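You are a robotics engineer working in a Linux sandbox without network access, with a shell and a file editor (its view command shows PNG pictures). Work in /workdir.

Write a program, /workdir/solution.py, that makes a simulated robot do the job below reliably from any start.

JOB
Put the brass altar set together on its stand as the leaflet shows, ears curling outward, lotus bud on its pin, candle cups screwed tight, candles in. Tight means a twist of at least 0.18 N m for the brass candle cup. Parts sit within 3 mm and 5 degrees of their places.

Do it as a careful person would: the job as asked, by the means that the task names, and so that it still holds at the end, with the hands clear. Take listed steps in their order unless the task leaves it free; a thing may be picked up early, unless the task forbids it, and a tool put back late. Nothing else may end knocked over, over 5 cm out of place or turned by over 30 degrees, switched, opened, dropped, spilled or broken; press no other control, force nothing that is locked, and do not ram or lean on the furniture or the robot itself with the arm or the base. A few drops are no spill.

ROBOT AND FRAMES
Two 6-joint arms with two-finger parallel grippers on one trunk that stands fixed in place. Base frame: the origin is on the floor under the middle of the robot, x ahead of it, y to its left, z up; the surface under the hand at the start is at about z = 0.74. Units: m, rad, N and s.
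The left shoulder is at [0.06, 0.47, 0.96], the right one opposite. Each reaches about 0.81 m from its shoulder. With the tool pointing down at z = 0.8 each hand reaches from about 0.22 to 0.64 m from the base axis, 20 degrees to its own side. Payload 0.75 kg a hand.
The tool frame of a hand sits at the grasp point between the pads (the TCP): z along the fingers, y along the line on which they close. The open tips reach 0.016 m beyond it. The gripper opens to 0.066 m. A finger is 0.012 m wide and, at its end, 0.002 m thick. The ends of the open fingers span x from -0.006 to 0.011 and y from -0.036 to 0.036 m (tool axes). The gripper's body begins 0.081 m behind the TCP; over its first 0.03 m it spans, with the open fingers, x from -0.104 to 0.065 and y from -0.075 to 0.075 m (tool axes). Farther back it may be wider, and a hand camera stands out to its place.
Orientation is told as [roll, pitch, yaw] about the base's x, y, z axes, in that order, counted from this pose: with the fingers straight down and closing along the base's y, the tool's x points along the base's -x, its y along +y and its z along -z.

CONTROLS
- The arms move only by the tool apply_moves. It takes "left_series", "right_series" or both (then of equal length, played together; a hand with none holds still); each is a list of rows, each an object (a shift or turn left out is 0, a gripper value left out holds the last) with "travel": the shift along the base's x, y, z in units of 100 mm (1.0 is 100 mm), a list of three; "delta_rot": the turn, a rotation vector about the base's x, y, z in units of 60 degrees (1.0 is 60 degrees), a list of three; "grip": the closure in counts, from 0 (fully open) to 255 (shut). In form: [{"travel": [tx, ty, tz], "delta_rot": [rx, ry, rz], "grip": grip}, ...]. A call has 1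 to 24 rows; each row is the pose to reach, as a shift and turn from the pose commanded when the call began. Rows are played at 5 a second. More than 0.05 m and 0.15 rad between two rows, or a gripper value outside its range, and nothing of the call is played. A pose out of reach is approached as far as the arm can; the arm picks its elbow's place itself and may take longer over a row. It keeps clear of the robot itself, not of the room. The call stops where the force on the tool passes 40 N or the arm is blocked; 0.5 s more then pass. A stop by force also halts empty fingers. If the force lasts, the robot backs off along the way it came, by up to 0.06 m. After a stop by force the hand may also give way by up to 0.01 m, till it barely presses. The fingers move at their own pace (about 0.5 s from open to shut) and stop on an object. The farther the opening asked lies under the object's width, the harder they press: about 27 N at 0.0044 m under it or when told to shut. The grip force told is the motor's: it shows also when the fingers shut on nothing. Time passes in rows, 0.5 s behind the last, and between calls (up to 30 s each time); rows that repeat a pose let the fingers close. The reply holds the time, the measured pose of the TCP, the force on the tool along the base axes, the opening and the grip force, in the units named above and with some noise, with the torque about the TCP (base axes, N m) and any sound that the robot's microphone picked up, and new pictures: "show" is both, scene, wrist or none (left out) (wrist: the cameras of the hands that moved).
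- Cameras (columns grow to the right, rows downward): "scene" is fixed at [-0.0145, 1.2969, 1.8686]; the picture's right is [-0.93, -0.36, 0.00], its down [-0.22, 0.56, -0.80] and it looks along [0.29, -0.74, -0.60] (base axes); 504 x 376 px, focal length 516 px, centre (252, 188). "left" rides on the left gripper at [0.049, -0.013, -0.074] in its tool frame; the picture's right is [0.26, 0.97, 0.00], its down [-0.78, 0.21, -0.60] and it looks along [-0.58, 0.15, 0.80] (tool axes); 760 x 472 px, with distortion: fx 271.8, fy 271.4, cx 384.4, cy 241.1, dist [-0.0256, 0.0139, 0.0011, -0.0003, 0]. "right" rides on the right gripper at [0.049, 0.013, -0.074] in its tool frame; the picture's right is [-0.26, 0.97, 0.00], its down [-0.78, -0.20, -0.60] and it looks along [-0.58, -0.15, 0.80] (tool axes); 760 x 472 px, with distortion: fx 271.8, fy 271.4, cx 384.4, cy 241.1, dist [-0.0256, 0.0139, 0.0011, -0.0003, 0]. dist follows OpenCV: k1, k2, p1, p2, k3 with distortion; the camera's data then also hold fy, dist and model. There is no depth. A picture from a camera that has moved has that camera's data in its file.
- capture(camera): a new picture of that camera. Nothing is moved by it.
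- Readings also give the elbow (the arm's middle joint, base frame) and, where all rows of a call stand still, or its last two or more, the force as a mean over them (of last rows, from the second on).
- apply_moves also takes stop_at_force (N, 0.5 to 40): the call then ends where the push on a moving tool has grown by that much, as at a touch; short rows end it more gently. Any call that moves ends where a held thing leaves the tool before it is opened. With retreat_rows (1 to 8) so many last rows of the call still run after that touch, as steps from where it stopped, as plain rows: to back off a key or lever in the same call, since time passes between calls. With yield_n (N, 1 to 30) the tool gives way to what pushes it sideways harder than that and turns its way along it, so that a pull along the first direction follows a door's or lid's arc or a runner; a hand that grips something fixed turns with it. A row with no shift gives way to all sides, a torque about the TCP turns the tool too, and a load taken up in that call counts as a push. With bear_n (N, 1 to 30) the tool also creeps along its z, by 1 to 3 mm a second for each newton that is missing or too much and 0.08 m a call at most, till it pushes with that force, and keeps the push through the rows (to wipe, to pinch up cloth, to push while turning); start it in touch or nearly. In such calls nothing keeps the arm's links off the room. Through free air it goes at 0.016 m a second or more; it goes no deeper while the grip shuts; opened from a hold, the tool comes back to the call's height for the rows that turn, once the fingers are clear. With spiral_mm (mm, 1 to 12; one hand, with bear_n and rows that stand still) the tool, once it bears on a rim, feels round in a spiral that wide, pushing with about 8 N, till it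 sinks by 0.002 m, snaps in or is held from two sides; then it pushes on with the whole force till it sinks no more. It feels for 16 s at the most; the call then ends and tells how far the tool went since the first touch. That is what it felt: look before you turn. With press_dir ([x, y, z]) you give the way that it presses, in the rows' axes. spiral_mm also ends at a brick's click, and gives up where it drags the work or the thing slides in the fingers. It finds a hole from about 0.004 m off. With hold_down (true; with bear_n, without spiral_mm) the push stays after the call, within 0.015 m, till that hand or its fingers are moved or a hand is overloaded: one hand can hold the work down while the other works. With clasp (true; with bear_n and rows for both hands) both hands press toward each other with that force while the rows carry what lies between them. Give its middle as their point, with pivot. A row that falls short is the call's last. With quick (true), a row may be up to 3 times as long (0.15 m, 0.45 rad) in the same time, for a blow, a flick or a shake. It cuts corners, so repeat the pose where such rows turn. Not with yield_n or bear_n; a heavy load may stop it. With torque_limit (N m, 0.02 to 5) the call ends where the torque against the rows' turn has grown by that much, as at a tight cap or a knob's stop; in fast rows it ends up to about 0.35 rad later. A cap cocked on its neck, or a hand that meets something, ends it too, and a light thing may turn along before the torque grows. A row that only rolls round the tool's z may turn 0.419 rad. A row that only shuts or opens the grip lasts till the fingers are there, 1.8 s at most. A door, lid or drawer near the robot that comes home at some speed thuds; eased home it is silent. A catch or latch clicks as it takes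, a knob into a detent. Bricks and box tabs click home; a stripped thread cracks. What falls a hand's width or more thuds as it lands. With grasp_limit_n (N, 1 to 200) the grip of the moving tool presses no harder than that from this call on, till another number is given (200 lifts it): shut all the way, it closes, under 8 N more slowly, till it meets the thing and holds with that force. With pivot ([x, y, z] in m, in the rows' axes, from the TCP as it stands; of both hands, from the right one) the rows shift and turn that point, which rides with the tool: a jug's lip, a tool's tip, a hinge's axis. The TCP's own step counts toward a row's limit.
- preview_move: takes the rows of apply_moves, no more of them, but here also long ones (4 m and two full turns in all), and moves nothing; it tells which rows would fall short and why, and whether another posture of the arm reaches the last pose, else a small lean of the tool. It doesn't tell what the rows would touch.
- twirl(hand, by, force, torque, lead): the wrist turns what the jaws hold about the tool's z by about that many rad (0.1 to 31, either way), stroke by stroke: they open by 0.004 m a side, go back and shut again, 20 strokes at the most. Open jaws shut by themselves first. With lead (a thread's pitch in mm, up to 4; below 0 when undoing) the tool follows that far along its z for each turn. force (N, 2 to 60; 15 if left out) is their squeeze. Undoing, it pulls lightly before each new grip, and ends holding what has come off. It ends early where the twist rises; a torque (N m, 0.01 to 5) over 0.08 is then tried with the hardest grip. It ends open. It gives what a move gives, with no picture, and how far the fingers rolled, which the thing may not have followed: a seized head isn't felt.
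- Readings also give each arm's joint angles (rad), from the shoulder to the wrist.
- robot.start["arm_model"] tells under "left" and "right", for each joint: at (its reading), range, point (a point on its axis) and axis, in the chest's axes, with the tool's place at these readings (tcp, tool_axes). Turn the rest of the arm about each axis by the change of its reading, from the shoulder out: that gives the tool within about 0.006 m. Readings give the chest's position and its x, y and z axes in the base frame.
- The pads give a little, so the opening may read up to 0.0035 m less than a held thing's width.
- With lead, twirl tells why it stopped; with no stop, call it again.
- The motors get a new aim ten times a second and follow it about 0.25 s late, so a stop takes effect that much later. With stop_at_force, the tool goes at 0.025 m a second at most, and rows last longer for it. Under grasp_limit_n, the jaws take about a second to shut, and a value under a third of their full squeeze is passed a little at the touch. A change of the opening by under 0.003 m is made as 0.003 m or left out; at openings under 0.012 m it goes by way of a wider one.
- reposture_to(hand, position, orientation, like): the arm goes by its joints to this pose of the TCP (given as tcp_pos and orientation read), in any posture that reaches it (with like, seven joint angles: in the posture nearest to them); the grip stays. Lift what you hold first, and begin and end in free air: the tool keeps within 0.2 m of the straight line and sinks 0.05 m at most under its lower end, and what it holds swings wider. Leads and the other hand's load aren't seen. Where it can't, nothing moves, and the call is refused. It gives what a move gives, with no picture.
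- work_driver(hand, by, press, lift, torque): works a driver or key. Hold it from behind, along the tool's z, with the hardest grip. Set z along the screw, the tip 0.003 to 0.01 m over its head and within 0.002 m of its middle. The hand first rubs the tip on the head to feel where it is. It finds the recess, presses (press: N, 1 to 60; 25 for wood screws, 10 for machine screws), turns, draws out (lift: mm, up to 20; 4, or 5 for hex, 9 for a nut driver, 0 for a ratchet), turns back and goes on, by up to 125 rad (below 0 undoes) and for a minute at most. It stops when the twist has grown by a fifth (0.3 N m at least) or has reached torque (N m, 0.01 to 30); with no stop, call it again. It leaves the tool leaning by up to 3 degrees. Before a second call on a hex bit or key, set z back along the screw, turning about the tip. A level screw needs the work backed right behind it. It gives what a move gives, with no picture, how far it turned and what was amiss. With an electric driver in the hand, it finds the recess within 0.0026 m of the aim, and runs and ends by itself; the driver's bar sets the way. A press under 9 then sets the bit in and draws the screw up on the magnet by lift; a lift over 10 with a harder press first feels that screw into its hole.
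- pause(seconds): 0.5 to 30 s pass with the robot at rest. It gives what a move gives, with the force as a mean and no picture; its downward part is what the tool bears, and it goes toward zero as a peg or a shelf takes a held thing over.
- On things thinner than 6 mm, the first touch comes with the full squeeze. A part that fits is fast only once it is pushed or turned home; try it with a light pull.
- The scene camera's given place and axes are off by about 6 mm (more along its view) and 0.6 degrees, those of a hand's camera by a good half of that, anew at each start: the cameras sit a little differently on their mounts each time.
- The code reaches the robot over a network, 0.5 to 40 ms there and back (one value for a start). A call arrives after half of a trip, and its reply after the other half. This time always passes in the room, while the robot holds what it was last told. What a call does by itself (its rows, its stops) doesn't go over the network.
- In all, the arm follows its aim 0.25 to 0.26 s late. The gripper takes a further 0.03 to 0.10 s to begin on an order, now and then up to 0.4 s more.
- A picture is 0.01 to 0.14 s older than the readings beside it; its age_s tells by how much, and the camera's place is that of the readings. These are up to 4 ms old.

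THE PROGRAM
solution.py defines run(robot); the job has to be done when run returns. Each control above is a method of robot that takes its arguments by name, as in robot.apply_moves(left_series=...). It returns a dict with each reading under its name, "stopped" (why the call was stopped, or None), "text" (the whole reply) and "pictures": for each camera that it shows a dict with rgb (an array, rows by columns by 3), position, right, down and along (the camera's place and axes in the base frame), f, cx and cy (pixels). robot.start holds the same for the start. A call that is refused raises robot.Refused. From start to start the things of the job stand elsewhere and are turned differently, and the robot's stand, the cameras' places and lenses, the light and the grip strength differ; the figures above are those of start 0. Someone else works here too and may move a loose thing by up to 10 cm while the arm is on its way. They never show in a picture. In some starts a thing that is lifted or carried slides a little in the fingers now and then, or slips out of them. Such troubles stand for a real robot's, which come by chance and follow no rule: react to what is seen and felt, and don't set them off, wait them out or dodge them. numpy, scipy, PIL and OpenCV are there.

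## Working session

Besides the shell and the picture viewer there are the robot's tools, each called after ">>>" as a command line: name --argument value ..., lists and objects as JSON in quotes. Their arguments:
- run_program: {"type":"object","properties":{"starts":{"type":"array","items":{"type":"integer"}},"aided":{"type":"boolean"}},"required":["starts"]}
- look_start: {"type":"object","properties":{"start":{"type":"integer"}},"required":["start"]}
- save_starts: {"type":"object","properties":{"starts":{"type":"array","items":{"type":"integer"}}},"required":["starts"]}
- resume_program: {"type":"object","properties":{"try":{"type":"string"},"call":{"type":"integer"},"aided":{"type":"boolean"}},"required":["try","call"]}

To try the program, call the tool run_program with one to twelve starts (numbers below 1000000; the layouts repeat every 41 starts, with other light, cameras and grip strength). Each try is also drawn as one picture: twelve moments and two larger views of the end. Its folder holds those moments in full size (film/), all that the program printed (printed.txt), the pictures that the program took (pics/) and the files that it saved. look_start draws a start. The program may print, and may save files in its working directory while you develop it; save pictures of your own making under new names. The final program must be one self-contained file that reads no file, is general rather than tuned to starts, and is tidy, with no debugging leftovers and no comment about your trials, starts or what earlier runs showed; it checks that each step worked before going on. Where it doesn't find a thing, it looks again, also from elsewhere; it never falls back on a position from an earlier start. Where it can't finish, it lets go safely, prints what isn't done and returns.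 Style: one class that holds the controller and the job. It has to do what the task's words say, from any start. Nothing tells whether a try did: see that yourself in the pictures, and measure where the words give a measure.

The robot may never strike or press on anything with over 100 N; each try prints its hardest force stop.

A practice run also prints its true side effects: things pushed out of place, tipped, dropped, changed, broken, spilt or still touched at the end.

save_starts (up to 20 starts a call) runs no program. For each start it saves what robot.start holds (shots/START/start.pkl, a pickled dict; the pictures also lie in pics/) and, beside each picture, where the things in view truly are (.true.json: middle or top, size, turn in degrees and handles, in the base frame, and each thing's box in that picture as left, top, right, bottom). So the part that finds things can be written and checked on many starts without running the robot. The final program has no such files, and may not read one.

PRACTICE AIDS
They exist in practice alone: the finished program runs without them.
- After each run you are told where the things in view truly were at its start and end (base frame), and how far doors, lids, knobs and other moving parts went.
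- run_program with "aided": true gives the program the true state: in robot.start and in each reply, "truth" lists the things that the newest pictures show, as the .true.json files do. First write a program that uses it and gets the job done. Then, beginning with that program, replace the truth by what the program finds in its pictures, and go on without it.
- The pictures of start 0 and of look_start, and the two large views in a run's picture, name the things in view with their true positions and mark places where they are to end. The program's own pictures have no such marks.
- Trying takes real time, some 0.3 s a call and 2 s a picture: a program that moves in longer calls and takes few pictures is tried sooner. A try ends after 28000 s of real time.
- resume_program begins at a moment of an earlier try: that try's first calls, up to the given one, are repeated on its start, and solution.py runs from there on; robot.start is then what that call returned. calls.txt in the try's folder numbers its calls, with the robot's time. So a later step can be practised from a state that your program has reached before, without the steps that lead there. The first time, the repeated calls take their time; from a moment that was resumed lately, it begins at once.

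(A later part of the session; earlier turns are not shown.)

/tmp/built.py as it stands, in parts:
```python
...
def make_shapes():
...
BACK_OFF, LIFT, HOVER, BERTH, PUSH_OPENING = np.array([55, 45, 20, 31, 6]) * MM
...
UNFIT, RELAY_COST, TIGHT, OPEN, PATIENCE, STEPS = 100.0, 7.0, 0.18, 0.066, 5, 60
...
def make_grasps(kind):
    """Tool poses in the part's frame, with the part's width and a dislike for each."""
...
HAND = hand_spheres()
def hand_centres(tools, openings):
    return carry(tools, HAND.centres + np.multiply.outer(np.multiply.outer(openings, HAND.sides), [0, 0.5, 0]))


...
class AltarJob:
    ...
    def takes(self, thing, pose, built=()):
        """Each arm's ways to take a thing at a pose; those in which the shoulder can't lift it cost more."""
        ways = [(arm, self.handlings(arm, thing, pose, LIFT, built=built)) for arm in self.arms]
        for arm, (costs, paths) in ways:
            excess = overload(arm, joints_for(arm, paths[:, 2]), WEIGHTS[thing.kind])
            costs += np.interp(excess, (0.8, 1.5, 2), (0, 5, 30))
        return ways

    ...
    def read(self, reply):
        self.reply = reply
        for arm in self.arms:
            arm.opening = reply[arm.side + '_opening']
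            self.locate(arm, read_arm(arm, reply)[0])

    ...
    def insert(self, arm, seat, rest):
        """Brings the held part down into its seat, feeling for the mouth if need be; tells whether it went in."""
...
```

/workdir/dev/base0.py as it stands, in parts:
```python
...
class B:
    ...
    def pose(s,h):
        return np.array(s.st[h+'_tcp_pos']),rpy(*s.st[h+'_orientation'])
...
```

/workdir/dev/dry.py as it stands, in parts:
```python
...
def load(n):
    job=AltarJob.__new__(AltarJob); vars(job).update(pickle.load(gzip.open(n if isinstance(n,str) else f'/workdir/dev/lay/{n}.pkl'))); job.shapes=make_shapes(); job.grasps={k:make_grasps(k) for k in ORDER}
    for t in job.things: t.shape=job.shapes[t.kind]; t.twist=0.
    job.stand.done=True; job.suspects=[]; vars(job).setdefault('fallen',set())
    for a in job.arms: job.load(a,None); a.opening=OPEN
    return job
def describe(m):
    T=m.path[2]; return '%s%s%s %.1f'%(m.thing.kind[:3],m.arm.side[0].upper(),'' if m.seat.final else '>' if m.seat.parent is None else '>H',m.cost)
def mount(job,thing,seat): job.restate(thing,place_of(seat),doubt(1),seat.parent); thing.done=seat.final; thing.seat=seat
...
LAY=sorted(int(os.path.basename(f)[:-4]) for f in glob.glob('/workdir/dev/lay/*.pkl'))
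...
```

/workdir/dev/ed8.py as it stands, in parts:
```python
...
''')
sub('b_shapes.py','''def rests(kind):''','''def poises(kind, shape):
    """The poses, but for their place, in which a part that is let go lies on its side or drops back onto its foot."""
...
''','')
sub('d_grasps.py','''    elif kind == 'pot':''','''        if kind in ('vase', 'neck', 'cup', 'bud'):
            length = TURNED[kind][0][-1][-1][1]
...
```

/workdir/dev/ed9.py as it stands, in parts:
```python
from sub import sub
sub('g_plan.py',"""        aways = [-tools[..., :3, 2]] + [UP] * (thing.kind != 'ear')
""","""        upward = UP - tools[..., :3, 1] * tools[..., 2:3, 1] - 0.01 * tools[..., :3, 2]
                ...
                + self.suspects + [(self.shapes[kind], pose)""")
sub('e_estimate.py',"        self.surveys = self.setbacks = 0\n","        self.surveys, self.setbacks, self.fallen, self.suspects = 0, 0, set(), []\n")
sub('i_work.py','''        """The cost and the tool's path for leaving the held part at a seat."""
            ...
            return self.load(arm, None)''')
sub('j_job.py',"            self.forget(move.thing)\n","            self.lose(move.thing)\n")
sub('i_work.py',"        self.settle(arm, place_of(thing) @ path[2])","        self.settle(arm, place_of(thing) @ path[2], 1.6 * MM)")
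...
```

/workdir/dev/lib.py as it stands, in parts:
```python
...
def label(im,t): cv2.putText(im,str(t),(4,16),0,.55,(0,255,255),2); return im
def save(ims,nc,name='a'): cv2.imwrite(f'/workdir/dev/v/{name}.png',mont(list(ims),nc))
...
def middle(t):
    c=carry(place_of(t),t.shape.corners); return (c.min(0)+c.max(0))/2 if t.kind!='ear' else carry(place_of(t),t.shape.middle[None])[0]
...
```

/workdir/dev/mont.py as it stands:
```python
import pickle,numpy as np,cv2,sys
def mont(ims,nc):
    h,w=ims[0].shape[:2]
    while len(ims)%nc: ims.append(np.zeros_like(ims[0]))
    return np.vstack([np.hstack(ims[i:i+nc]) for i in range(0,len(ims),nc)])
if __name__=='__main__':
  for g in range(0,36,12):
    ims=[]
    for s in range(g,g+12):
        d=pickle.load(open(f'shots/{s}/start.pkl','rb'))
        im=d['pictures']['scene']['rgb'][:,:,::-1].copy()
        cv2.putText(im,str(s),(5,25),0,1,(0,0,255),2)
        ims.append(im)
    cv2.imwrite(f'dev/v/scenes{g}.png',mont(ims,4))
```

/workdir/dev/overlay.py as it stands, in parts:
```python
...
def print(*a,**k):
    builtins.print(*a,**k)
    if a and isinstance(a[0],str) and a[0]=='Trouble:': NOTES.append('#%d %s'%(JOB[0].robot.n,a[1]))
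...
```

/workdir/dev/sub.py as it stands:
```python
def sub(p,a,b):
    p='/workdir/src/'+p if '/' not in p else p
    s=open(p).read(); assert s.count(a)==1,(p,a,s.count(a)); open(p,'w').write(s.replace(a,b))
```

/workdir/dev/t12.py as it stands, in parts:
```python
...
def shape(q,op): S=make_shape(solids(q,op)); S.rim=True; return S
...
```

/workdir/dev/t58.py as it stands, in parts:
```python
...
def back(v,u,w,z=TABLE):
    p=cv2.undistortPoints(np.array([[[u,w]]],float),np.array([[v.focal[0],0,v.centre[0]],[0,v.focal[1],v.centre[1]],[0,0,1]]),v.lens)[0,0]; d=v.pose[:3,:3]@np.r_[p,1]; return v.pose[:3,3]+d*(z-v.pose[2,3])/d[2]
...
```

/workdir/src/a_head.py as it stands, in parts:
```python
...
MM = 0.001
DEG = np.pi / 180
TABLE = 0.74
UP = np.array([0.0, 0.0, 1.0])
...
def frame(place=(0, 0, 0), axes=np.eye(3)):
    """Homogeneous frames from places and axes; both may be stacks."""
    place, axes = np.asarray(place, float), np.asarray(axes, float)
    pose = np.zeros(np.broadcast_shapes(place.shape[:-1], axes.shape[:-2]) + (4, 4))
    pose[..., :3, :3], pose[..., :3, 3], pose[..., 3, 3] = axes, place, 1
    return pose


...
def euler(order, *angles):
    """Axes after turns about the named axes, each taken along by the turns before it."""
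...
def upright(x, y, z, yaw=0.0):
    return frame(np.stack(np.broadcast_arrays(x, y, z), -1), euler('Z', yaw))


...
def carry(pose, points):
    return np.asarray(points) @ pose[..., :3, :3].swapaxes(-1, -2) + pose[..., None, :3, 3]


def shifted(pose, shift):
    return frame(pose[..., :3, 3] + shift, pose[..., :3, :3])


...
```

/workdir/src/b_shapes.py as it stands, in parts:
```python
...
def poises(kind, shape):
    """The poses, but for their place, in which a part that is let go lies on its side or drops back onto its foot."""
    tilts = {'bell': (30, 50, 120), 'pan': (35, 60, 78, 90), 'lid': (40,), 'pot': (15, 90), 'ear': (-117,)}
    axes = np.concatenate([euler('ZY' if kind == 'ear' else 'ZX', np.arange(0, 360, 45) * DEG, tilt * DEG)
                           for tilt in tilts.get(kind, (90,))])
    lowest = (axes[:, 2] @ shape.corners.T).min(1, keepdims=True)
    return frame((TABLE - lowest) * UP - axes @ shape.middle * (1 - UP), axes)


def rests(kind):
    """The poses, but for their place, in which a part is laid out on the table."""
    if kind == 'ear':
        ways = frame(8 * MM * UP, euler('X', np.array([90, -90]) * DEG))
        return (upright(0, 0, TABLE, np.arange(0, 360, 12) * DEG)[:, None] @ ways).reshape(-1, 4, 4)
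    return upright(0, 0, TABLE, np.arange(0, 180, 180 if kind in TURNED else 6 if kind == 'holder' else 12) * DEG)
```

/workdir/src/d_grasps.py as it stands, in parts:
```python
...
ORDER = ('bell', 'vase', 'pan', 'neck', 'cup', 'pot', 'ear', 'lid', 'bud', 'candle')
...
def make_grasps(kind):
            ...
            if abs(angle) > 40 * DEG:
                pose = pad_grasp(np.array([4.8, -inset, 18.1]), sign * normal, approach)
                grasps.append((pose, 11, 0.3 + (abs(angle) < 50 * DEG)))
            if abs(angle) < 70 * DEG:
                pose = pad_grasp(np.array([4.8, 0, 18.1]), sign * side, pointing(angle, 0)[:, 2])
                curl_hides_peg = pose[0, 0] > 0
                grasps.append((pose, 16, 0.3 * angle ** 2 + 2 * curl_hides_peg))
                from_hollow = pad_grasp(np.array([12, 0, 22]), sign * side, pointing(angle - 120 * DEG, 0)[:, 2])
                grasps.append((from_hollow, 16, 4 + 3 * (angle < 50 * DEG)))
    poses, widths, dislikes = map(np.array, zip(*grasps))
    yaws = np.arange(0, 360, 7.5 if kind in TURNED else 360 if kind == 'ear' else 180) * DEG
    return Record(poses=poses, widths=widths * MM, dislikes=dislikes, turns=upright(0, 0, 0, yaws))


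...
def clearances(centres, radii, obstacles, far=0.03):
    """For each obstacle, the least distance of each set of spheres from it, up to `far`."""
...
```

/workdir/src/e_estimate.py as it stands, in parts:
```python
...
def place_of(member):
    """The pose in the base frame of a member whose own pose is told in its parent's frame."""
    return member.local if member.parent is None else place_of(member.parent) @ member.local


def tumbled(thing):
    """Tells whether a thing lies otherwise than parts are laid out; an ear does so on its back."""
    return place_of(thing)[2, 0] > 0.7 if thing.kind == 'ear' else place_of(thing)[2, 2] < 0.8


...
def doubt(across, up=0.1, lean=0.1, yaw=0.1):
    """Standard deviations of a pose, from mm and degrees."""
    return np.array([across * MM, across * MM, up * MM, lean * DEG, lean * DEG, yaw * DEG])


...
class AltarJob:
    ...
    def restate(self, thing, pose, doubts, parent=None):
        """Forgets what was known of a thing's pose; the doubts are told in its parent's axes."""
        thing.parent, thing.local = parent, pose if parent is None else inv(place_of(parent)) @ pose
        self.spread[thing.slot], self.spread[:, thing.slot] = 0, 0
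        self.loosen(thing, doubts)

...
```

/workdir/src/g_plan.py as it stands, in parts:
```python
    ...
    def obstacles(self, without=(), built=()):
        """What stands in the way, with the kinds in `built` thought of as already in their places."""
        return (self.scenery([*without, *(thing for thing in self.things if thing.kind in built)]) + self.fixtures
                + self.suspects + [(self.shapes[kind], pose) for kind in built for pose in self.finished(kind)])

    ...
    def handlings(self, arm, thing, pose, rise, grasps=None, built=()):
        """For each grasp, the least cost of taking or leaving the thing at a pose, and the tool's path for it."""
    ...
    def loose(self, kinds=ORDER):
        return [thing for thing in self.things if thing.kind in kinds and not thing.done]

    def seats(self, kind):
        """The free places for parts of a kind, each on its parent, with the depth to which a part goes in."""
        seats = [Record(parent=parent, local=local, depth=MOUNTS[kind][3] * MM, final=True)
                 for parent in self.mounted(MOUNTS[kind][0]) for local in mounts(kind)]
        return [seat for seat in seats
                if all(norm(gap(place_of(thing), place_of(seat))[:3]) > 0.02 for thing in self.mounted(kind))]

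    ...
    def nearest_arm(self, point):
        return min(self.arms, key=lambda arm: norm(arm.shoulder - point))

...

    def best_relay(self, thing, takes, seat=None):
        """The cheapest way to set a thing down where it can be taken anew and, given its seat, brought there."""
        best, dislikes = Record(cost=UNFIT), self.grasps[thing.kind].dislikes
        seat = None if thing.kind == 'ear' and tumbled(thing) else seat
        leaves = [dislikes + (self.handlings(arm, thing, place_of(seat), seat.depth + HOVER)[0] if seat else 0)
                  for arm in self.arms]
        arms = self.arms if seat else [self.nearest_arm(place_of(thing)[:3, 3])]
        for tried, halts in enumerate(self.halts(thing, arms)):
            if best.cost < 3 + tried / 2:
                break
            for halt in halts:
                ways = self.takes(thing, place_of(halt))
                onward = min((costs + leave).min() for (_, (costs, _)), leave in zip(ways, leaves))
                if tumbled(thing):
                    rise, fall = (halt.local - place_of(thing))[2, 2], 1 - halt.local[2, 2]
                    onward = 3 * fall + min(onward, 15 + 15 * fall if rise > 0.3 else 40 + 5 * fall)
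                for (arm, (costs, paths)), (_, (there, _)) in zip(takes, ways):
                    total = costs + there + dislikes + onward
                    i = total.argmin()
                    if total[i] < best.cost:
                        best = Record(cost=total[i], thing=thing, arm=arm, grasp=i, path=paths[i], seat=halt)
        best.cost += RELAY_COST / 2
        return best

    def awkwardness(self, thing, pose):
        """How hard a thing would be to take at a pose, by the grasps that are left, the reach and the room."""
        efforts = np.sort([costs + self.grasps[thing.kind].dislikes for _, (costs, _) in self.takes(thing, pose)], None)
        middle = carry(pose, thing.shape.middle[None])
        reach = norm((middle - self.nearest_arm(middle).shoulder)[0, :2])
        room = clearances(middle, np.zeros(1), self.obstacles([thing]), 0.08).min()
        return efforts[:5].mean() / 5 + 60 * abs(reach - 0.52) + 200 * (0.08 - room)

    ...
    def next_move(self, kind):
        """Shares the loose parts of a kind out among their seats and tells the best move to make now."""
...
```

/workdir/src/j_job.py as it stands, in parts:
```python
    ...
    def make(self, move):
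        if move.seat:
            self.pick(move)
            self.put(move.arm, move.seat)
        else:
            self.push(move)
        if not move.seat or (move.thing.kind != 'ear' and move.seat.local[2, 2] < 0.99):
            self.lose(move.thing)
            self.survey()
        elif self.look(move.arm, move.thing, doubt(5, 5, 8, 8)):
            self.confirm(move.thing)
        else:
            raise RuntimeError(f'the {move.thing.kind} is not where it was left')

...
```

```bash
cd /workdir; ls runs/046_start165/pics | grep png | sed -n '300,306p'; cat runs/046_start165/pics/$(ls runs/046_start165/pics | grep json | sed -n 300p); cat dev/dry.py; cat src/h_motion.py
```

```text
2144_right.png
2146_right.png
2152_right.png
2154_right.png
2156_right.png
2162_right.png
2167_right.png
{"position": [0.3705, -0.4237, 0.7912], "right": [-0.6396, 0.7404, 0.2066], "down": [0.0449, -0.2323, 0.9716], "along": [0.7673, 0.6308, 0.1153], "f": 271.8, "cx": 384.4, "cy": 241.1, "fy": 271.4, "dist": [-0.0256, 0.0139, 0.0011, -0.0003, 0], "model": "radial", "age_s": 0.026}"""dry.py [layouts]: planner dry runs"""
from lib import *
import gzip
from multiprocessing import Pool
def load(n):
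    job=AltarJob.__new__(AltarJob); vars(job).update(pickle.load(gzip.open(n if isinstance(n,str) else f'/workdir/dev/lay/{n}.pkl'))); job.shapes=make_shapes(); job.grasps={k:make_grasps(k) for k in ORDER}
    for t in job.things: t.shape=job.shapes[t.kind]; t.twist=0.
    job.stand.done=True; job.suspects=[]; vars(job).setdefault('fallen',set())
    for a in job.arms: job.load(a,None); a.opening=OPEN
    return job
def describe(m):
    T=m.path[2]; return '%s%s%s %.1f'%(m.thing.kind[:3],m.arm.side[0].upper(),'' if m.seat.final else '>' if m.seat.parent is None else '>H',m.cost)
def mount(job,thing,seat): job.restate(thing,place_of(seat),doubt(1),seat.parent); thing.done=seat.final; thing.seat=seat
def dry(job,until=None,quiet=4):
    out=[]
    for m in filter(None,map(job.early_move,[t for t in job.things if t.kind in ORDER and not t.done])): out.append('early '+describe(m)); mount(job,m.thing,m.seat)
    for kind in ORDER:
        if kind==until: break
        for _ in range(7):
            if not job.seats(kind): break
            try: m=job.next_move(kind)
            except RuntimeError as e:
                m=Record(thing=[t for t in job.things if t.kind==kind and not t.done][0],seat=job.seats(kind)[0]); out.append('FAIL %s%s'%(kind,(place_of(m.thing)[:2,3]-job.stand.local[:2,3]).round(3)))
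            else:
                if m.cost>quiet or not m.seat.final: out.append(describe(m))
            mount(job,m.thing,m.seat)
            if kind=='cup' and m.thing.done:
                s=job.best_stroke(m.thing)
                if s.cost>7: out.append('stroke %.0f h%.0f'%(s.cost,np.degrees(s.half)))
    return out
def one(n):
    job=load(n); t=time.time(); o=dry(job); return '%d %s %ds: '%(n,job.stand.local[:2,3],time.time()-t)+' | '.join(o)
LAY=sorted(int(os.path.basename(f)[:-4]) for f in glob.glob('/workdir/dev/lay/*.pkl'))
if __name__=='__main__':
    for r in Pool(2).imap(one,[int(a) for a in sys.argv[1:]] or LAY): print(r,flush=True)

    # ------------------------------------------------------------ moving an arm

    def read(self, reply):
        self.reply = reply
        for arm in self.arms:
            arm.opening = reply[arm.side + '_opening']
            self.locate(arm, read_arm(arm, reply)[0])

    def halted(self, arm):
        """Tells whether the last call was stopped, and takes the aim back if so."""
        if self.reply['stopped']:
            arm.aim = arm.q + joint_lags(arm, arm.q)[0]
            if arm.held and 'left the tool' in self.reply['stopped']:
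                raise RuntimeError(f'the {arm.held.kind} has slipped')
        return bool(self.reply['stopped'])

    def play(self, arm, aims, grip=None, **options):
        """Sends joint aims as rows; tells whether they all ran."""
        aims = np.reshape(aims, (-1, 6))
        stride = gap(forward(arm, aims), forward(arm, np.vstack([arm.aim, aims[:-1]])))
        counts = np.maximum(norm(stride[:, :3], axis=1) / 0.04, norm(stride[:, 3:], axis=1) / 0.12).astype(int) + 1
        aims = np.vstack([np.linspace(a, b, n + 1)[1:] for a, b, n in zip([arm.aim, *aims], aims, counts)])
        for part in np.array_split(aims, (len(aims) + 23) // 24):
            rows = [dict(travel=(step[:3] * 10).tolist(), delta_rot=(step[3:] / (60 * DEG)).tolist(),
                         **({} if grip is None else dict(grip=int(grip))))
                    for step in gap(forward(arm, part), forward(arm, arm.aim))]
            self.read(self.robot.apply_moves(**{arm.side + '_series': rows}, **options))
            arm.aim = part[-1]
            if self.halted(arm) or 'out of reach' in self.reply['text']:
                return False
        return True

    def lead(self, arm, path):
        """Aims that lie ahead of a joint path by each joint's friction and sag, and the joints' last senses."""
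        sense = np.clip(np.diff(np.vstack([arm.q, path]), axis=0) * len(path) / (0.08 * DEG), -1, 1)
        sag, friction = joint_lags(arm, path)
        return np.clip(path + sag + sense * friction, *arm.limits), sense[-1]

    def learn_lags(self, arm, miss, sense, moved):
        """Kalman update of each joint's sag and friction beyond the model, from how far it fell short of its goal."""
        arm.lag_spread += LAG_DOUBT[:, None] ** 2 * np.diag([1, 0.3]) * (0.02 + min(moved, 1))
        rows = np.c_[np.ones(6), sense]
        gain = (arm.lag_spread * rows[:, None]).sum(2)
        total = (gain * rows).sum(1) + joint_lags(arm, arm.q)[1] ** 2 * (0.1 + 2 * (1 - abs(sense)))
        change = gain * (np.clip(miss, -DEG, DEG) / total)[:, None]
        arm.lags = np.clip(arm.lags + change, -3 * LAG_DOUBT, 3 * LAG_DOUBT)
        arm.lag_spread -= gain[:, :, None] * gain[:, None] / total[:, None, None]

    def load(self, arm, thing):
        """Notes what the hand holds; what was learnt of the lags under another load no longer holds."""
        arm.held, arm.weight = thing, WEIGHTS[thing.kind] if thing else 0.0
        arm.lags, arm.lag_spread = np.zeros((6, 2)), LAG_DOUBT[:, None] ** 2 * np.eye(2)

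    def swing(self, arm, q):
        """Goes to joint readings by the joints, in short swings or in rows if refused; tells whether it got there."""
        moved, ((aim,), sense) = norm(q - arm.q), self.lead(arm, q[None])
        pose, like = forward(arm, aim), np.zeros(7)
        like[arm.index] = aim * arm.sense
        try:
            self.read(self.robot.reposture_to(
                hand=arm.side, position=pose[:3, 3].tolist(), like=like.tolist(),
                orientation=Rotation.from_matrix(pose[:3, :3] @ pointing(0, 0).T).as_euler('xyz').tolist()))
        except self.robot.Refused:
            if moved > 12 * DEG:
                return all(self.swing(arm, via) for via in np.linspace(arm.q, q, 4)[1:])
            self.play(arm, np.linspace(arm.aim, aim, 7)[1:])
            aim = inverse(arm, pose, arm.q)
        arm.aim = aim
        if self.halted(arm):
            return False
        self.learn_lags(arm, q - arm.q, sense, moved)
        return True

    def follow(self, arm, poses, free=True):
        """Leads the tool through true poses; where it is free of contact, the joints' lags are learnt."""
        path = sparing_joints(arm, poses)
        moved, (aims, sense) = norm(path[-1] - arm.q), self.lead(arm, path)
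        ran = self.play(arm, aims)
        if ran and free:
            self.learn_lags(arm, path[-1] - arm.q, sense, moved)
        return ran

    def glide(self, arm, goal, free=True):
        way = gap(goal, arm.local)
        count = int(max(norm(way[:3]) / 0.01, norm(way[3:]) / 0.08)) + 1
        return self.follow(arm, nudged(arm.local, np.linspace(0, way, count + 1)[1:]), free)

    def settle(self, arm, goal, within):
        for _ in range(3):
            self.glide(arm, goal)
            if norm(gap(goal, arm.local)[:3]) < within:
                break

    def travel(self, arm, goal):
        """Goes to joint readings round everything, in swings short enough to stay near the straight line."""
        for q in self.route(arm, goal):
            ends = np.array([arm.q, q])
            spare = max(-overload(arm, ends, arm.weight).max(), 0)
            count = max(abs(q - arm.q).max() / (50 * DEG), norm(gap(*forward(arm, ends))[:3]) / 0.2,
                        (arm.q[1] - q[1]) / ((5 + 4 * spare) * DEG))
            for start, end in itertools.pairwise(np.linspace(*ends, int(count) + 2)):
                if not self.swing(arm, end):
                    self.swing(arm, start)
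                    raise RuntimeError(f'the {arm.side} arm has met something')

    def park(self, arms):
        for arm in arms:
            if abs(arm.q - PARK).max() > 5 * DEG:
                self.travel(arm, PARK)

    def make_way(self, arm):
        self.park([other for other in self.arms if other is not arm])

    def grip(self, arm, opening, squeeze=FULL_SQUEEZE):
        self.play(arm, [arm.aim] * 2, grip=255 * (1 - opening / OPEN), grasp_limit_n=squeeze)
```

```bash
cd /workdir; cat > /tmp/m1.py <<'E'
import sys; sys.path.insert(0,'/workdir/dev')
from lib import *
import json
d='/workdir/runs/046_start165/'
T={int(l.split()[0]):l.split()[1] for l in open(d+'calls.txt') if l[0].isdigit()}
F=sorted(glob.glob(d+'pics/*_right.png'),key=lambda f:int(os.path.basename(f).split('_')[0]))
N=[int(os.path.basename(f).split('_')[0]) for f in F]
print(len(F),N[-1])
a,b,s=map(int,sys.argv[1:4])
sel=[(n,f) for n,f in zip(N,F) if a<=n<=b][::s]
print(len(sel))
ims=[label(cv2.resize(cv2.imread(f)[0:400,150:650],(250,200),interpolation=cv2.INTER_AREA),n) for n,f in sel[:36]]
save(ims,6)
E
python3 /tmp/m1.py 1300 2100 3
```

```text
473 2926
60
```

View /workdir/dev/v/a.png

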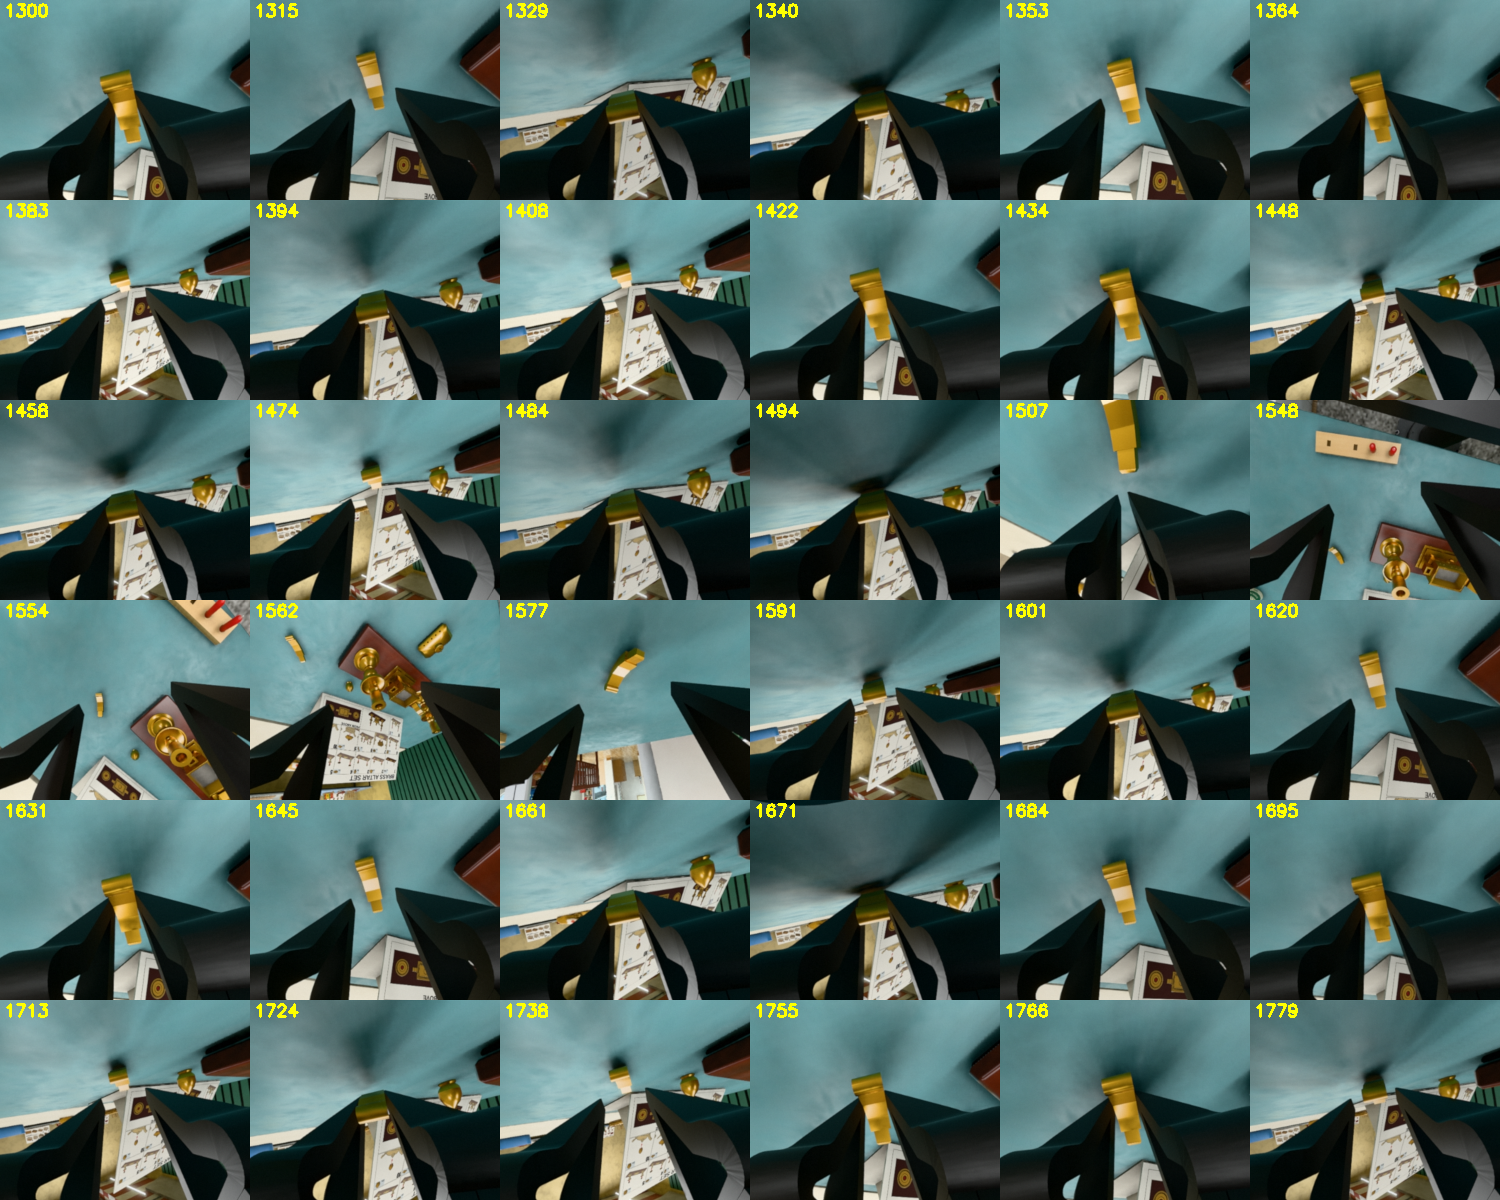

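```bash
cd /workdir; cat > /tmp/g1.py <<'E'
import sys; sys.path.insert(0,'/workdir/dev')
from lib import *
S=make_shapes()['ear']
P=np.random.rand(400000,3)*(S.corners.max(0)-S.corners.min(0))+S.corners.min(0)
ins=np.any([(P@h.equations[:,:3].T+h.equations[:,3]).max(1)<0 for h in map(ConvexHull,S.solids)],0)
c=P[ins].mean(0); print('com',c*1e3,'mass',ins.mean()*np.prod(np.ptp(S.corners,axis=0))*8500)
for a in range(-140,-90,3):
    R=euler('Y',a*DEG); z=S.corners@R[2]; print(a,'com h %.2f top %.1f'%((c@R[2]-z.min())*1e3,np.ptp(z)*1e3),'grasp h %.1f'%((np.array([12,0,22])*MM@R[2]-z.min())*1e3),'dx %.1f'%((np.array([12,0,22])*MM-c)@R[0]*1e3))
G=make_grasps('ear')
for roll in (45,50,55,60):
    R=euler('XY',roll*DEG,-117*DEG); T=frame(-UP*(S.corners@R[2]).min(),R)
    for g,d in zip(G.poses,G.dislikes):
        if d>=4:
            t=T@g; h=[(hand_centres(t,np.array(o))[:,2]-HAND.radii) for o in (.016,.032)]
            print(roll,d,'tilt %.0f'%np.degrees(np.arccos(-t[2,2])),'tip shut %.1f open %.1f body %.1f'%(h[0][:60].min()*1e3,h[1][:60].min()*1e3,h[1][60:].min()*1e3))
E
python3 /tmp/g1.py
```

```text
com [ 8.14 -0.02 16.7 ] mass 0.069369091056
-140 com h 9.99 top 30.6 grasp h 8.4 dx -6.4
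-137 com h 9.22 top 28.5 grasp h 8.0 dx -6.4
-134 com h 8.85 top 26.8 grasp h 7.9 dx -6.5
-131 com h 8.78 top 25.4 grasp h 8.2 dx -6.5
-128 com h 8.69 top 23.9 grasp h 8.5 dx -6.5
-125 com h 8.58 top 22.3 grasp h 8.7 dx -6.6
-122 com h 8.44 top 20.6 grasp h 8.9 dx -6.5
-119 com h 8.28 top 18.9 grasp h 9.1 dx -6.5
-116 com h 8.32 top 19.6 grasp h 9.5 dx -6.5
-113 com h 8.82 top 21.5 grasp h 10.3 dx -6.4
-110 com h 9.29 top 23.4 grasp h 11.1 dx -6.3
-107 com h 9.74 top 25.2 grasp h 11.9 dx -6.2
-104 com h 10.16 top 26.9 grasp h 12.6 dx -6.1
-101 com h 10.55 top 28.6 grasp h 13.3 dx -5.9
-98 com h 10.99 top 30.3 grasp h 14.1 dx -5.8
-95 com h 11.94 top 32.5 grasp h 15.3 dx -5.6
-92 com h 12.85 top 34.6 grasp h 16.5 dx -5.4
45 7.0 tilt 71 tip shut -4.8 open -10.5 body -16.9
45 7.0 tilt 62 tip shut -1.4 open -7.0 body 0.3
45 7.0 tilt 54 tip shut -1.2 open -6.8 body 12.9
45 7.0 tilt 48 tip shut -0.6 open -6.2 body 21.1
45 7.0 tilt 45 tip shut 0.3 open -5.3 body 24.3
45 7.0 tilt 46 tip shut -0.1 open -5.8 body 22.4
45 7.0 tilt 51 tip shut -0.7 open -6.3 body 15.4
45 7.0 tilt 58 tip shut -0.9 open -6.5 body 1.0
45 4.0 tilt 67 tip shut -4.6 open -10.3 body -26.0
45 7.0 tilt 71 tip shut -8.1 open -13.8 body -36.9
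45 7.0 tilt 62 tip shut -0.9 open -6.5 body -9.7
45 7.0 tilt 54 tip shut -0.8 open -6.4 body 11.3
45 7.0 tilt 48 tip shut -0.4 open -6.0 body 20.2
45 7.0 tilt 45 tip shut 0.3 open -5.3 body 24.2
45 7.0 tilt 46 tip shut -0.3 open -5.9 body 23.0
45 7.0 tilt 51 tip shut -1.0 open -6.6 body 16.7
45 7.0 tilt 58 tip shut -1.3 open -7.0 body 5.8
45 4.0 tilt 67 tip shut -1.5 open -7.2 body -9.1
50 7.0 tilt 73 tip shut -7.2 open -13.3 body -22.6
50 7.0 tilt 65 tip shut -1.6 open -7.7 body -7.9
50 7.0 tilt 57 tip shut -1.4 open -7.5 body 3.6
50 7.0 tilt 52 tip shut -0.8 open -7.0 body 11.0
50 7.0 tilt 50 tip shut -0.0 open -6.2 body 14.0
50 7.0 tilt 51 tip shut -0.4 open -6.6 body 12.2
50 7.0 tilt 55 tip shut -0.9 open -7.0 body 5.9
50 7.0 tilt 61 tip shut -1.1 open -7.2 body -4.6
50 4.0 tilt 70 tip shut -7.0 open -13.2 body -26.7
50 7.0 tilt 73 tip shut -10.2 open -16.3 body -36.6
50 7.0 tilt 65 tip shut -2.5 open -8.6 body -11.9
50 7.0 tilt 57 tip shut -1.0 open -7.2 body 2.2
50 7.0 tilt 52 tip shut -0.7 open -6.8 body 10.2
50 7.0 tilt 50 tip shut -0.0 open -6.1 body 13.8
50 7.0 tilt 51 tip shut -0.6 open -6.7 body 12.8
50 7.0 tilt 55 tip shut -1.2 open -7.3 body 7.1
50 7.0 tilt 61 tip shut -1.5 open -7.7 body -2.9
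50 4.0 tilt 70 tip shut -4.2 open -10.3 body -16.4
55 7.0 tilt 75 tip shut -9.6 open -16.1 body -29.3
55 7.0 tilt 67 tip shut -3.1 open -9.7 body -16.2
55 7.0 tilt 61 tip shut -1.6 open -8.1 body -6.0
55 7.0 tilt 57 tip shut -1.1 open -7.7 body 0.7
55 7.0 tilt 55 tip shut -0.4 open -6.9 body 3.3
55 7.0 tilt 56 tip shut -0.7 open -7.3 body 1.8
55 7.0 tilt 59 tip shut -1.2 open -7.7 body -3.9
55 7.0 tilt 65 tip shut -2.8 open -9.4 body -13.2
55 4.0 tilt 72 tip shut -9.4 open -16.0 body -27.4
55 7.0 tilt 75 tip shut -12.3 open -18.8 body -36.3
55 7.0 tilt 67 tip shut -5.4 open -11.9 body -17.9
55 7.0 tilt 61 tip shut -1.3 open -7.8 body -7.2
55 7.0 tilt 57 tip shut -0.9 open -7.5 body -0.0
55 7.0 tilt 55 tip shut -0.4 open -6.9 body 3.2
55 7.0 tilt 56 tip shut -0.9 open -7.4 body 2.3
55 7.0 tilt 59 tip shut -1.4 open -8.0 body -2.8
55 7.0 tilt 65 tip shut -1.7 open -8.3 body -11.7
55 4.0 tilt 72 tip shut -6.9 open -13.5 body -23.7
60 7.0 tilt 77 tip shut -12.0 open -18.9 body -35.9
60 7.0 tilt 70 tip shut -6.4 open -13.3 body -24.5
60 7.0 tilt 65 tip shut -1.8 open -8.7 body -15.6
60 7.0 tilt 62 tip shut -1.4 open -8.3 body -9.8
60 7.0 tilt 60 tip shut -0.8 open -7.7 body -7.5
60 7.0 tilt 61 tip shut -1.1 open -8.0 body -8.9
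60 7.0 tilt 64 tip shut -1.4 open -8.4 body -13.8
60 7.0 tilt 68 tip shut -6.1 open -13.0 body -22.0
60 4.0 tilt 74 tip shut -11.9 open -18.8 body -32.8
60 7.0 tilt 77 tip shut -14.5 open -21.4 body -37.7
60 7.0 tilt 70 tip shut -8.3 open -15.2 body -26.0
60 7.0 tilt 65 tip shut -3.0 open -9.9 body -16.7
60 7.0 tilt 62 tip shut -1.2 open -8.2 body -10.4
60 7.0 tilt 60 tip shut -0.7 open -7.7 body -7.6
60 7.0 tilt 61 tip shut -1.2 open -8.1 body -8.5
60 7.0 tilt 64 tip shut -1.7 open -8.6 body -12.9
60 7.0 tilt 68 tip shut -4.3 open -11.3 body -20.6
60 4.0 tilt 74 tip shut -9.7 open -16.6 body -31.1
```

```bash
cd /workdir; cp -r src /tmp/src_v3; cp -r src dev/src_v3; cd dev; python3 - <<'E'
from sub import sub
sub('b_shapes.py','''    tilts = {'bell': (30, 50, 120), 'pan': (35, 60, 78, 90), 'lid': (40,), 'pot': (15, 90), 'ear': (-117,)}
    axes = np.concatenate([euler('ZY' if kind == 'ear' else 'ZX', np.arange(0, 360, 45) * DEG, tilt * DEG)
                           for tilt in tilts.get(kind, (90,))])
    lowest = (axes[:, 2] @ shape.corners.T).min(1, keepdims=True)
    return frame((TABLE - lowest) * UP - axes @ shape.middle * (1 - UP), axes)
''','''    tilts = {'bell': (30, 50, 120), 'pan': (35, 60, 78, 90), 'lid': (40,), 'pot': (15, 90), 'ear': (-53, 0, 53)}
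    axes = np.concatenate([euler('ZXY', np.arange(0, 360, 45) * DEG, tilt * DEG, -117 * DEG * (kind == 'ear'))
                           for tilt in tilts.get(kind, (90,))])
    lowest = (axes[:, 2] @ shape.corners.T).min(1, keepdims=True)
    finger_room = 10 * MM * abs(axes[:, 2, 1:2]) * (kind == 'ear')
    return frame((TABLE + finger_room - lowest) * UP - axes @ shape.middle * (1 - UP), axes)
''')
sub('d_grasps.py','''grasps.append((from_hollow, 16, 4 + 3 * (angle < 50 * DEG)))''','''grasps.append((from_hollow, 16, 4 + 6 * abs(angle)))''')
sub('e_estimate.py','''def tumbled(thing):
    """Tells whether a thing lies otherwise than parts are laid out; an ear does so on its back."""
    return place_of(thing)[2, 0] > 0.7 if thing.kind == 'ear' else place_of(thing)[2, 2] < 0.8
''','''def upset(kind, pose):
    """How far, from 0 to 2, a pose is from those in which parts are laid out; an ear is upset on its back."""
    return 2 * max(pose[2, 0], 0) ** 3 if kind == 'ear' else 1 - pose[2, 2]


def tumbled(thing):
    return upset(thing.kind, place_of(thing)) > 0.2
''')
sub('g_plan.py','''        seat = None if thing.kind == 'ear' and tumbled(thing) else seat
''','')
sub('g_plan.py','''                    rise, fall = (halt.local - place_of(thing))[2, 2], 1 - halt.local[2, 2]
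                    onward = 3 * fall + min(onward, 15 + 15 * fall if rise > 0.3 else 40 + 5 * fall)
''','''                    before, after = upset(thing.kind, place_of(thing)), upset(thing.kind, halt.local)
                    onward = 3 * after + min(onward, 15 + 15 * after if after < before - 0.3 else 40 + 5 * after)
''')
sub('j_job.py','''        if not move.seat or (move.thing.kind != 'ear' and move.seat.local[2, 2] < 0.99):''','''        if not move.seat or upset(move.thing.kind, move.seat.local) > 0.01:''')
E
ls lay | wc -l
cat > /tmp/t2.py <<'E'
import sys; sys.path.insert(0,'/workdir/dev')
from dry import *
def prep(n):
    job=load(n)
    for kind in ORDER[:6]:
        for t in job.loose([kind]): mount(job,t,job.seats(kind)[0])
    return job
def settle(job,t):
    T=place_of(t)
    if .1<upset('ear',T)<.6:
        F=rests('ear'); R=F[np.argmax([np.trace(f[:3,:3]@T[:3,:3].T) for f in F])]
        job.restate(t,shifted(R,(carry(T,t.shape.middle[None])-carry(R,t.shape.middle[None]))[0]*(1-UP)),doubt(1))
def one(a):
    n,seed=a; rng=np.random.default_rng(seed); job=prep(n); out=[]
    e=job.loose(['ear']); mount(job,e[0],job.seats('ear')[rng.integers(2)]); t=e[1]
    while True:
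        p=np.r_[rng.uniform(.28,.55),rng.uniform(-.33,.33),0]; T=shifted(upright(0,0,0,rng.uniform(0,6.3))@poises('ear',t.shape)[8],p)
        c=carry(T,t.shape.corners)
        if clearances(c[None],np.zeros(len(c)),job.obstacles([t])).min()>.002: break
    t0=time.time()
    for _ in range(6):
        if not job.seats('ear'): break
        try: m=job.next_move('ear')
        except RuntimeError as x: out.append('FAIL'); break
        if not m.seat: out.append('push %.1f'%m.cost); break
        out.append(describe(m)+' d%.0f u%.1f'%(job.grasps['ear'].dislikes[m.grasp],upset('ear',m.seat.local))); mount(job,m.thing,m.seat); settle(job,t)
    return '%d %s %ds '%(n,p[:2],time.time()-t0)+' | '.join(out)+(' NOT DONE' if job.seats('ear') else '')
if __name__=='__main__':
    for r in Pool(2).imap(one,[(n,n+int(sys.argv[1])) for n in LAY[int(sys.argv[2]):int(sys.argv[3])]]): print(r,flush=True)
E
timeout 560 python3 /tmp/t2.py 0 0 24
```

```text
18
0 [0.5  0.27] 30s push 0.6 NOT DONE
1 [0.35 0.17] 0s earR> 5.2 d0 u0.0 | earL 1.3 d0 u0.0
2 [0.36 0.21] 30s push 1.4 NOT DONE
3 [0.34 0.2 ] 29s push 0.9 NOT DONE
4 [0.42 0.31] 31s push 0.6 NOT DONE
5 [ 0.29 -0.3 ] 0s earR>H 6.7 d0 u0.0 | earR 1.4 d0 u0.0
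6 [ 0.37 -0.09] 0s earL 2.1 d0 u0.0
7 [0.52 0.18] 1s earR>H 9.8 d0 u0.0 | earR 1.9 d0 u0.0
8 [ 0.35 -0.16] 29s push 2.7 NOT DONE
9 [0.36 0.07] 0s earR> 5.6 d0 u0.0 | earL 1.2 d0 u0.0
10 [0.34 0.22] 1s earR>H 11.3 d0 u0.0 | earR 3.8 d1 u0.0
11 [0.32 0.28] 0s earR 1.5 d0 u0.0
12 [ 0.54 -0.21] 28s push 15.3 NOT DONE
13 [0.51 0.21] 25s push 0.3 NOT DONE
14 [0.38 0.13] 0s earR 2.2 d0 u0.0
15 [ 0.43 -0.23] 30s push 0.4 NOT DONE
22 [ 0.33 -0.27] 1s earR>H 10.7 d1 u0.0 | earR 3.7 d0 u0.0
36 [0.39 0.26] 0s earR> 5.2 d0 u0.0 | earL 1.4 d0 u0.0
```

```bash
cd /workdir; cat > /tmp/t2.py <<'E'
import sys; sys.path.insert(0,'/workdir/dev')
from dry import *
def prep(n):
    job=load(n)
    for kind in ORDER[:6]:
        for t in job.loose([kind]): mount(job,t,job.seats(kind)[0])
    return job
def settle(job,t):
    T=place_of(t)
    if .1<upset('ear',T)<.6:
        F=rests('ear'); R=F[np.argmax([np.trace(f[:3,:3]@T[:3,:3].T) for f in F])]
        job.restate(t,shifted(R,(carry(T,t.shape.middle[None])-carry(R,t.shape.middle[None]))[0]*(1-UP)),doubt(1))
def lay(t,how):
    R={'back':euler('Y',-117*DEG),'arch':euler('Y',63*DEG),'A':euler('X',90*DEG),'B':euler('X',-90*DEG)}[how]
    return frame((TABLE-(t.shape.corners@R[2]).min())*UP,R)
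def one(a):
    n,seed,how,s=a; rng=np.random.default_rng([n,seed,ord(how[0]),s]); job=prep(n); out=[]; job.best_push=lambda t:Record(cost=UNFIT)
    e=sorted(job.loose(['ear']),key=lambda t:t.parent is None); mount(job,e[0],job.seats('ear')[s]); t=e[1]
    while True:
        p=np.r_[rng.uniform(.28,.55),rng.uniform(-.33,.33),0]; T=shifted(upright(0,0,0,rng.uniform(0,6.3))@lay(t,how),p)
        c=carry(T,t.shape.corners)
        if clearances(c[None],np.zeros(len(c)),job.obstacles([t])).min()>.004: break
    job.restate(t,T,doubt(1))
    t0=time.time(); y=place_of(job.seats('ear')[0])[1,3]>job.stand.local[1,3]
    for _ in range(6):
        if not job.seats('ear'): break
        try: m=job.next_move('ear')
        except RuntimeError as x: out.append('FAIL take %.0f'%min(c.min() for _,(c,_) in job.takes(t,place_of(t)))); break
        out.append(describe(m)[3:]+(' u%.1f'%upset('ear',m.seat.local) if upset('ear',m.seat.local)>.01 else '')); mount(job,m.thing,m.seat); settle(job,t)
    H=[h for h in job.things if h.kind=='holder'][0]
    return '%d H%s %s->%s %s %ds '%(n,H.local[:2,3],how,'RL'[int(y)],p[:2],time.time()-t0)+' | '.join(out)+(' NOT DONE' if job.seats('ear') else '')
if __name__=='__main__':
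    ok=0
    for r in Pool(2).imap(one,[(n,int(sys.argv[1]),how,s) for n in LAY for how in sys.argv[2].split(',') for s in(0,1)]):
        if 'NOT' in r or len(sys.argv)>3: print(r,flush=True)
        ok+='NOT' not in r
    print('ok',ok)
E
timeout 560 python3 /tmp/t2.py 0 A,B
```

```text
0 H[ 0.4  -0.38] A->R [ 0.29 -0.32] 6s FAIL take 0 NOT DONE
0 H[ 0.4  -0.38] B->L [0.36 0.06] 6s FAIL take 0 NOT DONE
1 H[ 0.24 -0.33] A->R [0.34 0.26] 6s FAIL take 0 NOT DONE
1 H[ 0.24 -0.33] B->L [ 0.36 -0.18] 6s FAIL take 0 NOT DONE
2 H[ 0.23 -0.33] A->L [ 0.52 -0.14] 6s FAIL take 100 NOT DONE
2 H[ 0.23 -0.33] A->R [ 0.31 -0.1 ] 6s FAIL take 0 NOT DONE
2 H[ 0.23 -0.33] B->L [ 0.45 -0.27] 6s FAIL take 0 NOT DONE
3 H[ 0.31 -0.25] A->R [0.36 0.1 ] 7s FAIL take 0 NOT DONE
3 H[ 0.31 -0.25] B->L [ 0.53 -0.29] 7s FAIL take 0 NOT DONE
4 H[ 0.42 -0.2 ] A->L [0.5  0.03] 6s FAIL take 100 NOT DONE
4 H[ 0.42 -0.2 ] A->R [ 0.55 -0.32] 7s FAIL take 0 NOT DONE
4 H[ 0.42 -0.2 ] B->L [ 0.29 -0.33] 7s FAIL take 0 NOT DONE
5 H[ 0.3  -0.43] A->R [0.36 0.24] 8s FAIL take 0 NOT DONE
5 H[ 0.3  -0.43] B->L [0.4 0.2] 8s FAIL take 0 NOT DONE
6 H[ 0.3 -0.3] A->L [ 0.54 -0.21] 8s FAIL take 100 NOT DONE
6 H[ 0.3 -0.3] A->R [0.37 0.28] 8s FAIL take 0 NOT DONE
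6 H[ 0.3 -0.3] B->L [ 0.48 -0.31] 8s FAIL take 0 NOT DONE
7 H[ 0.35 -0.37] A->R [0.54 0.25] 8s FAIL take 0 NOT DONE
7 H[ 0.35 -0.37] B->L [0.42 0.26] 8s FAIL take 0 NOT DONE
8 H[ 0.42 -0.25] A->R [0.52 0.3 ] 7s FAIL take 0 NOT DONE
8 H[ 0.42 -0.25] B->L [0.44 0.14] 8s FAIL take 0 NOT DONE
9 H[ 0.36 -0.31] A->R [0.54 0.29] 8s FAIL take 0 NOT DONE
9 H[ 0.36 -0.31] B->L [0.4  0.03] 8s FAIL take 100 NOT DONE
10 H[ 0.41 -0.35] A->R [0.42 0.06] 7s FAIL take 0 NOT DONE
10 H[ 0.41 -0.35] B->L [ 0.49 -0.24] 7s FAIL take 1 NOT DONE
11 H[ 0.31 -0.41] A->R [0.45 0.18] 7s FAIL take 0 NOT DONE
11 H[ 0.31 -0.41] B->L [0.28 0.33] 7s FAIL take 0 NOT DONE
12 H[ 0.35 -0.2 ] B->L [ 0.54 -0.28] 7s FAIL take 0 NOT DONE
13 H[ 0.36 -0.33] A->R [0.31 0.26] 7s FAIL take 0 NOT DONE
13 H[ 0.36 -0.33] B->L [0.28 0.  ] 8s FAIL take 0 NOT DONE
14 H[ 0.35 -0.37] A->R [0.42 0.2 ] 7s FAIL take 0 NOT DONE
14 H[ 0.35 -0.37] B->L [0.36 0.18] 7s FAIL take 0 NOT DONE
15 H[ 0.32 -0.25] A->R [0.37 0.01] 7s FAIL take 0 NOT DONE
15 H[ 0.32 -0.25] B->L [ 0.34 -0.03] 8s FAIL take 0 NOT DONE
22 H[ 0.39 -0.33] A->R [0.33 0.12] 7s FAIL take 1 NOT DONE
22 H[ 0.39 -0.33] B->L [0.45 0.1 ] 7s FAIL take 0 NOT DONE
36 H[ 0.41 -0.28] B->L [ 0.41 -0.08] 7s FAIL take 0 NOT DONE
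36 H[ 0.41 -0.28] B->R [ 0.44 -0.16] 7s FAIL take 100 NOT DONE
ok 34
```

```bash
cd /workdir/dev; timeout 300 python3 dry.py > /tmp/dry_before.txt; python3 - <<'E'
from sub import sub
s=open('/workdir/src/g_plan.py').read()
a=s.index('    def best_relay('); b=s.index('    def awkwardness(')
new='''    def best_relay(self, thing, takes, seat=None):
        """The cheapest way to set a thing down where it can be taken anew and, by more halts if need be, to a seat."""
        best, dislikes, halts = Record(cost=UNFIT), self.grasps[thing.kind].dislikes, []
        leaves = [dislikes + (self.handlings(arm, thing, place_of(seat), seat.depth + HOVER)[0] if seat else 0)
                  for arm in self.arms]
        arms = self.arms if seat else [self.nearest_arm(place_of(thing)[:3, 3])]
        for tried, group in enumerate(self.halts(thing, arms)):
            if best.cost < 3 + tried / 2:
                break
            halts += [(halt, np.array([way[0] for _, way in self.takes(thing, place_of(halt))])) for halt in group]
            for halt, there in halts:
                onward = (there + leaves).min()
                if tumbled(thing):
                    before, after = upset(thing.kind, place_of(thing)), upset(thing.kind, halt.local)
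                    onward = 3 * after + min(onward, 15 + 15 * after if after < before - 0.3 else 40 + 5 * after)
                leaves = np.minimum(leaves, there + dislikes + onward + RELAY_COST)
                for (arm, (costs, paths)), rest in zip(takes, there + dislikes + onward):
                    i = (costs + rest).argmin()
                    if costs[i] + rest[i] < best.cost:
                        best = Record(cost=costs[i] + rest[i], thing=thing, arm=arm, grasp=i, path=paths[i], seat=halt)
        best.cost += RELAY_COST / 2
        return best

'''
open('/workdir/src/g_plan.py','w').write(s[:a]+new+s[b:])
E
timeout 250 python3 dry.py > /tmp/dry_after.txt; diff <(sed 's/ [0-9]*s:/:/' /tmp/dry_before.txt) <(sed 's/ [0-9]*s:/:/' /tmp/dry_after.txt); cat /tmp/dry_after.txt
```

```text
9d8
< 8 [0.58 0.06]: vasR 7.3 | stroke 8 h42 | potL 5.8 | earR 5.0 | earR> 5.5
0 [ 0.53 -0.04] 55s: cupL> 4.5 | potL 7.0 | earR>H 7.4
1 [ 0.48 -0.05] 58s: potL 6.1 | earR> 5.2
2 [0.43 0.01] 61s: earR>H 10.4 | earR 4.2
3 [0.48 0.05] 70s: earR> 5.7 | earR>H 7.1
4 [0.59 0.1 ] 35s: stroke 9 h42 | potL 6.0 | earR 4.8
5 [ 0.48 -0.14] 54s: belR 4.0
6 [0.48 0.01] 60s: earR>H 7.1
7 [ 0.48 -0.04] 51s: potL 6.5
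```

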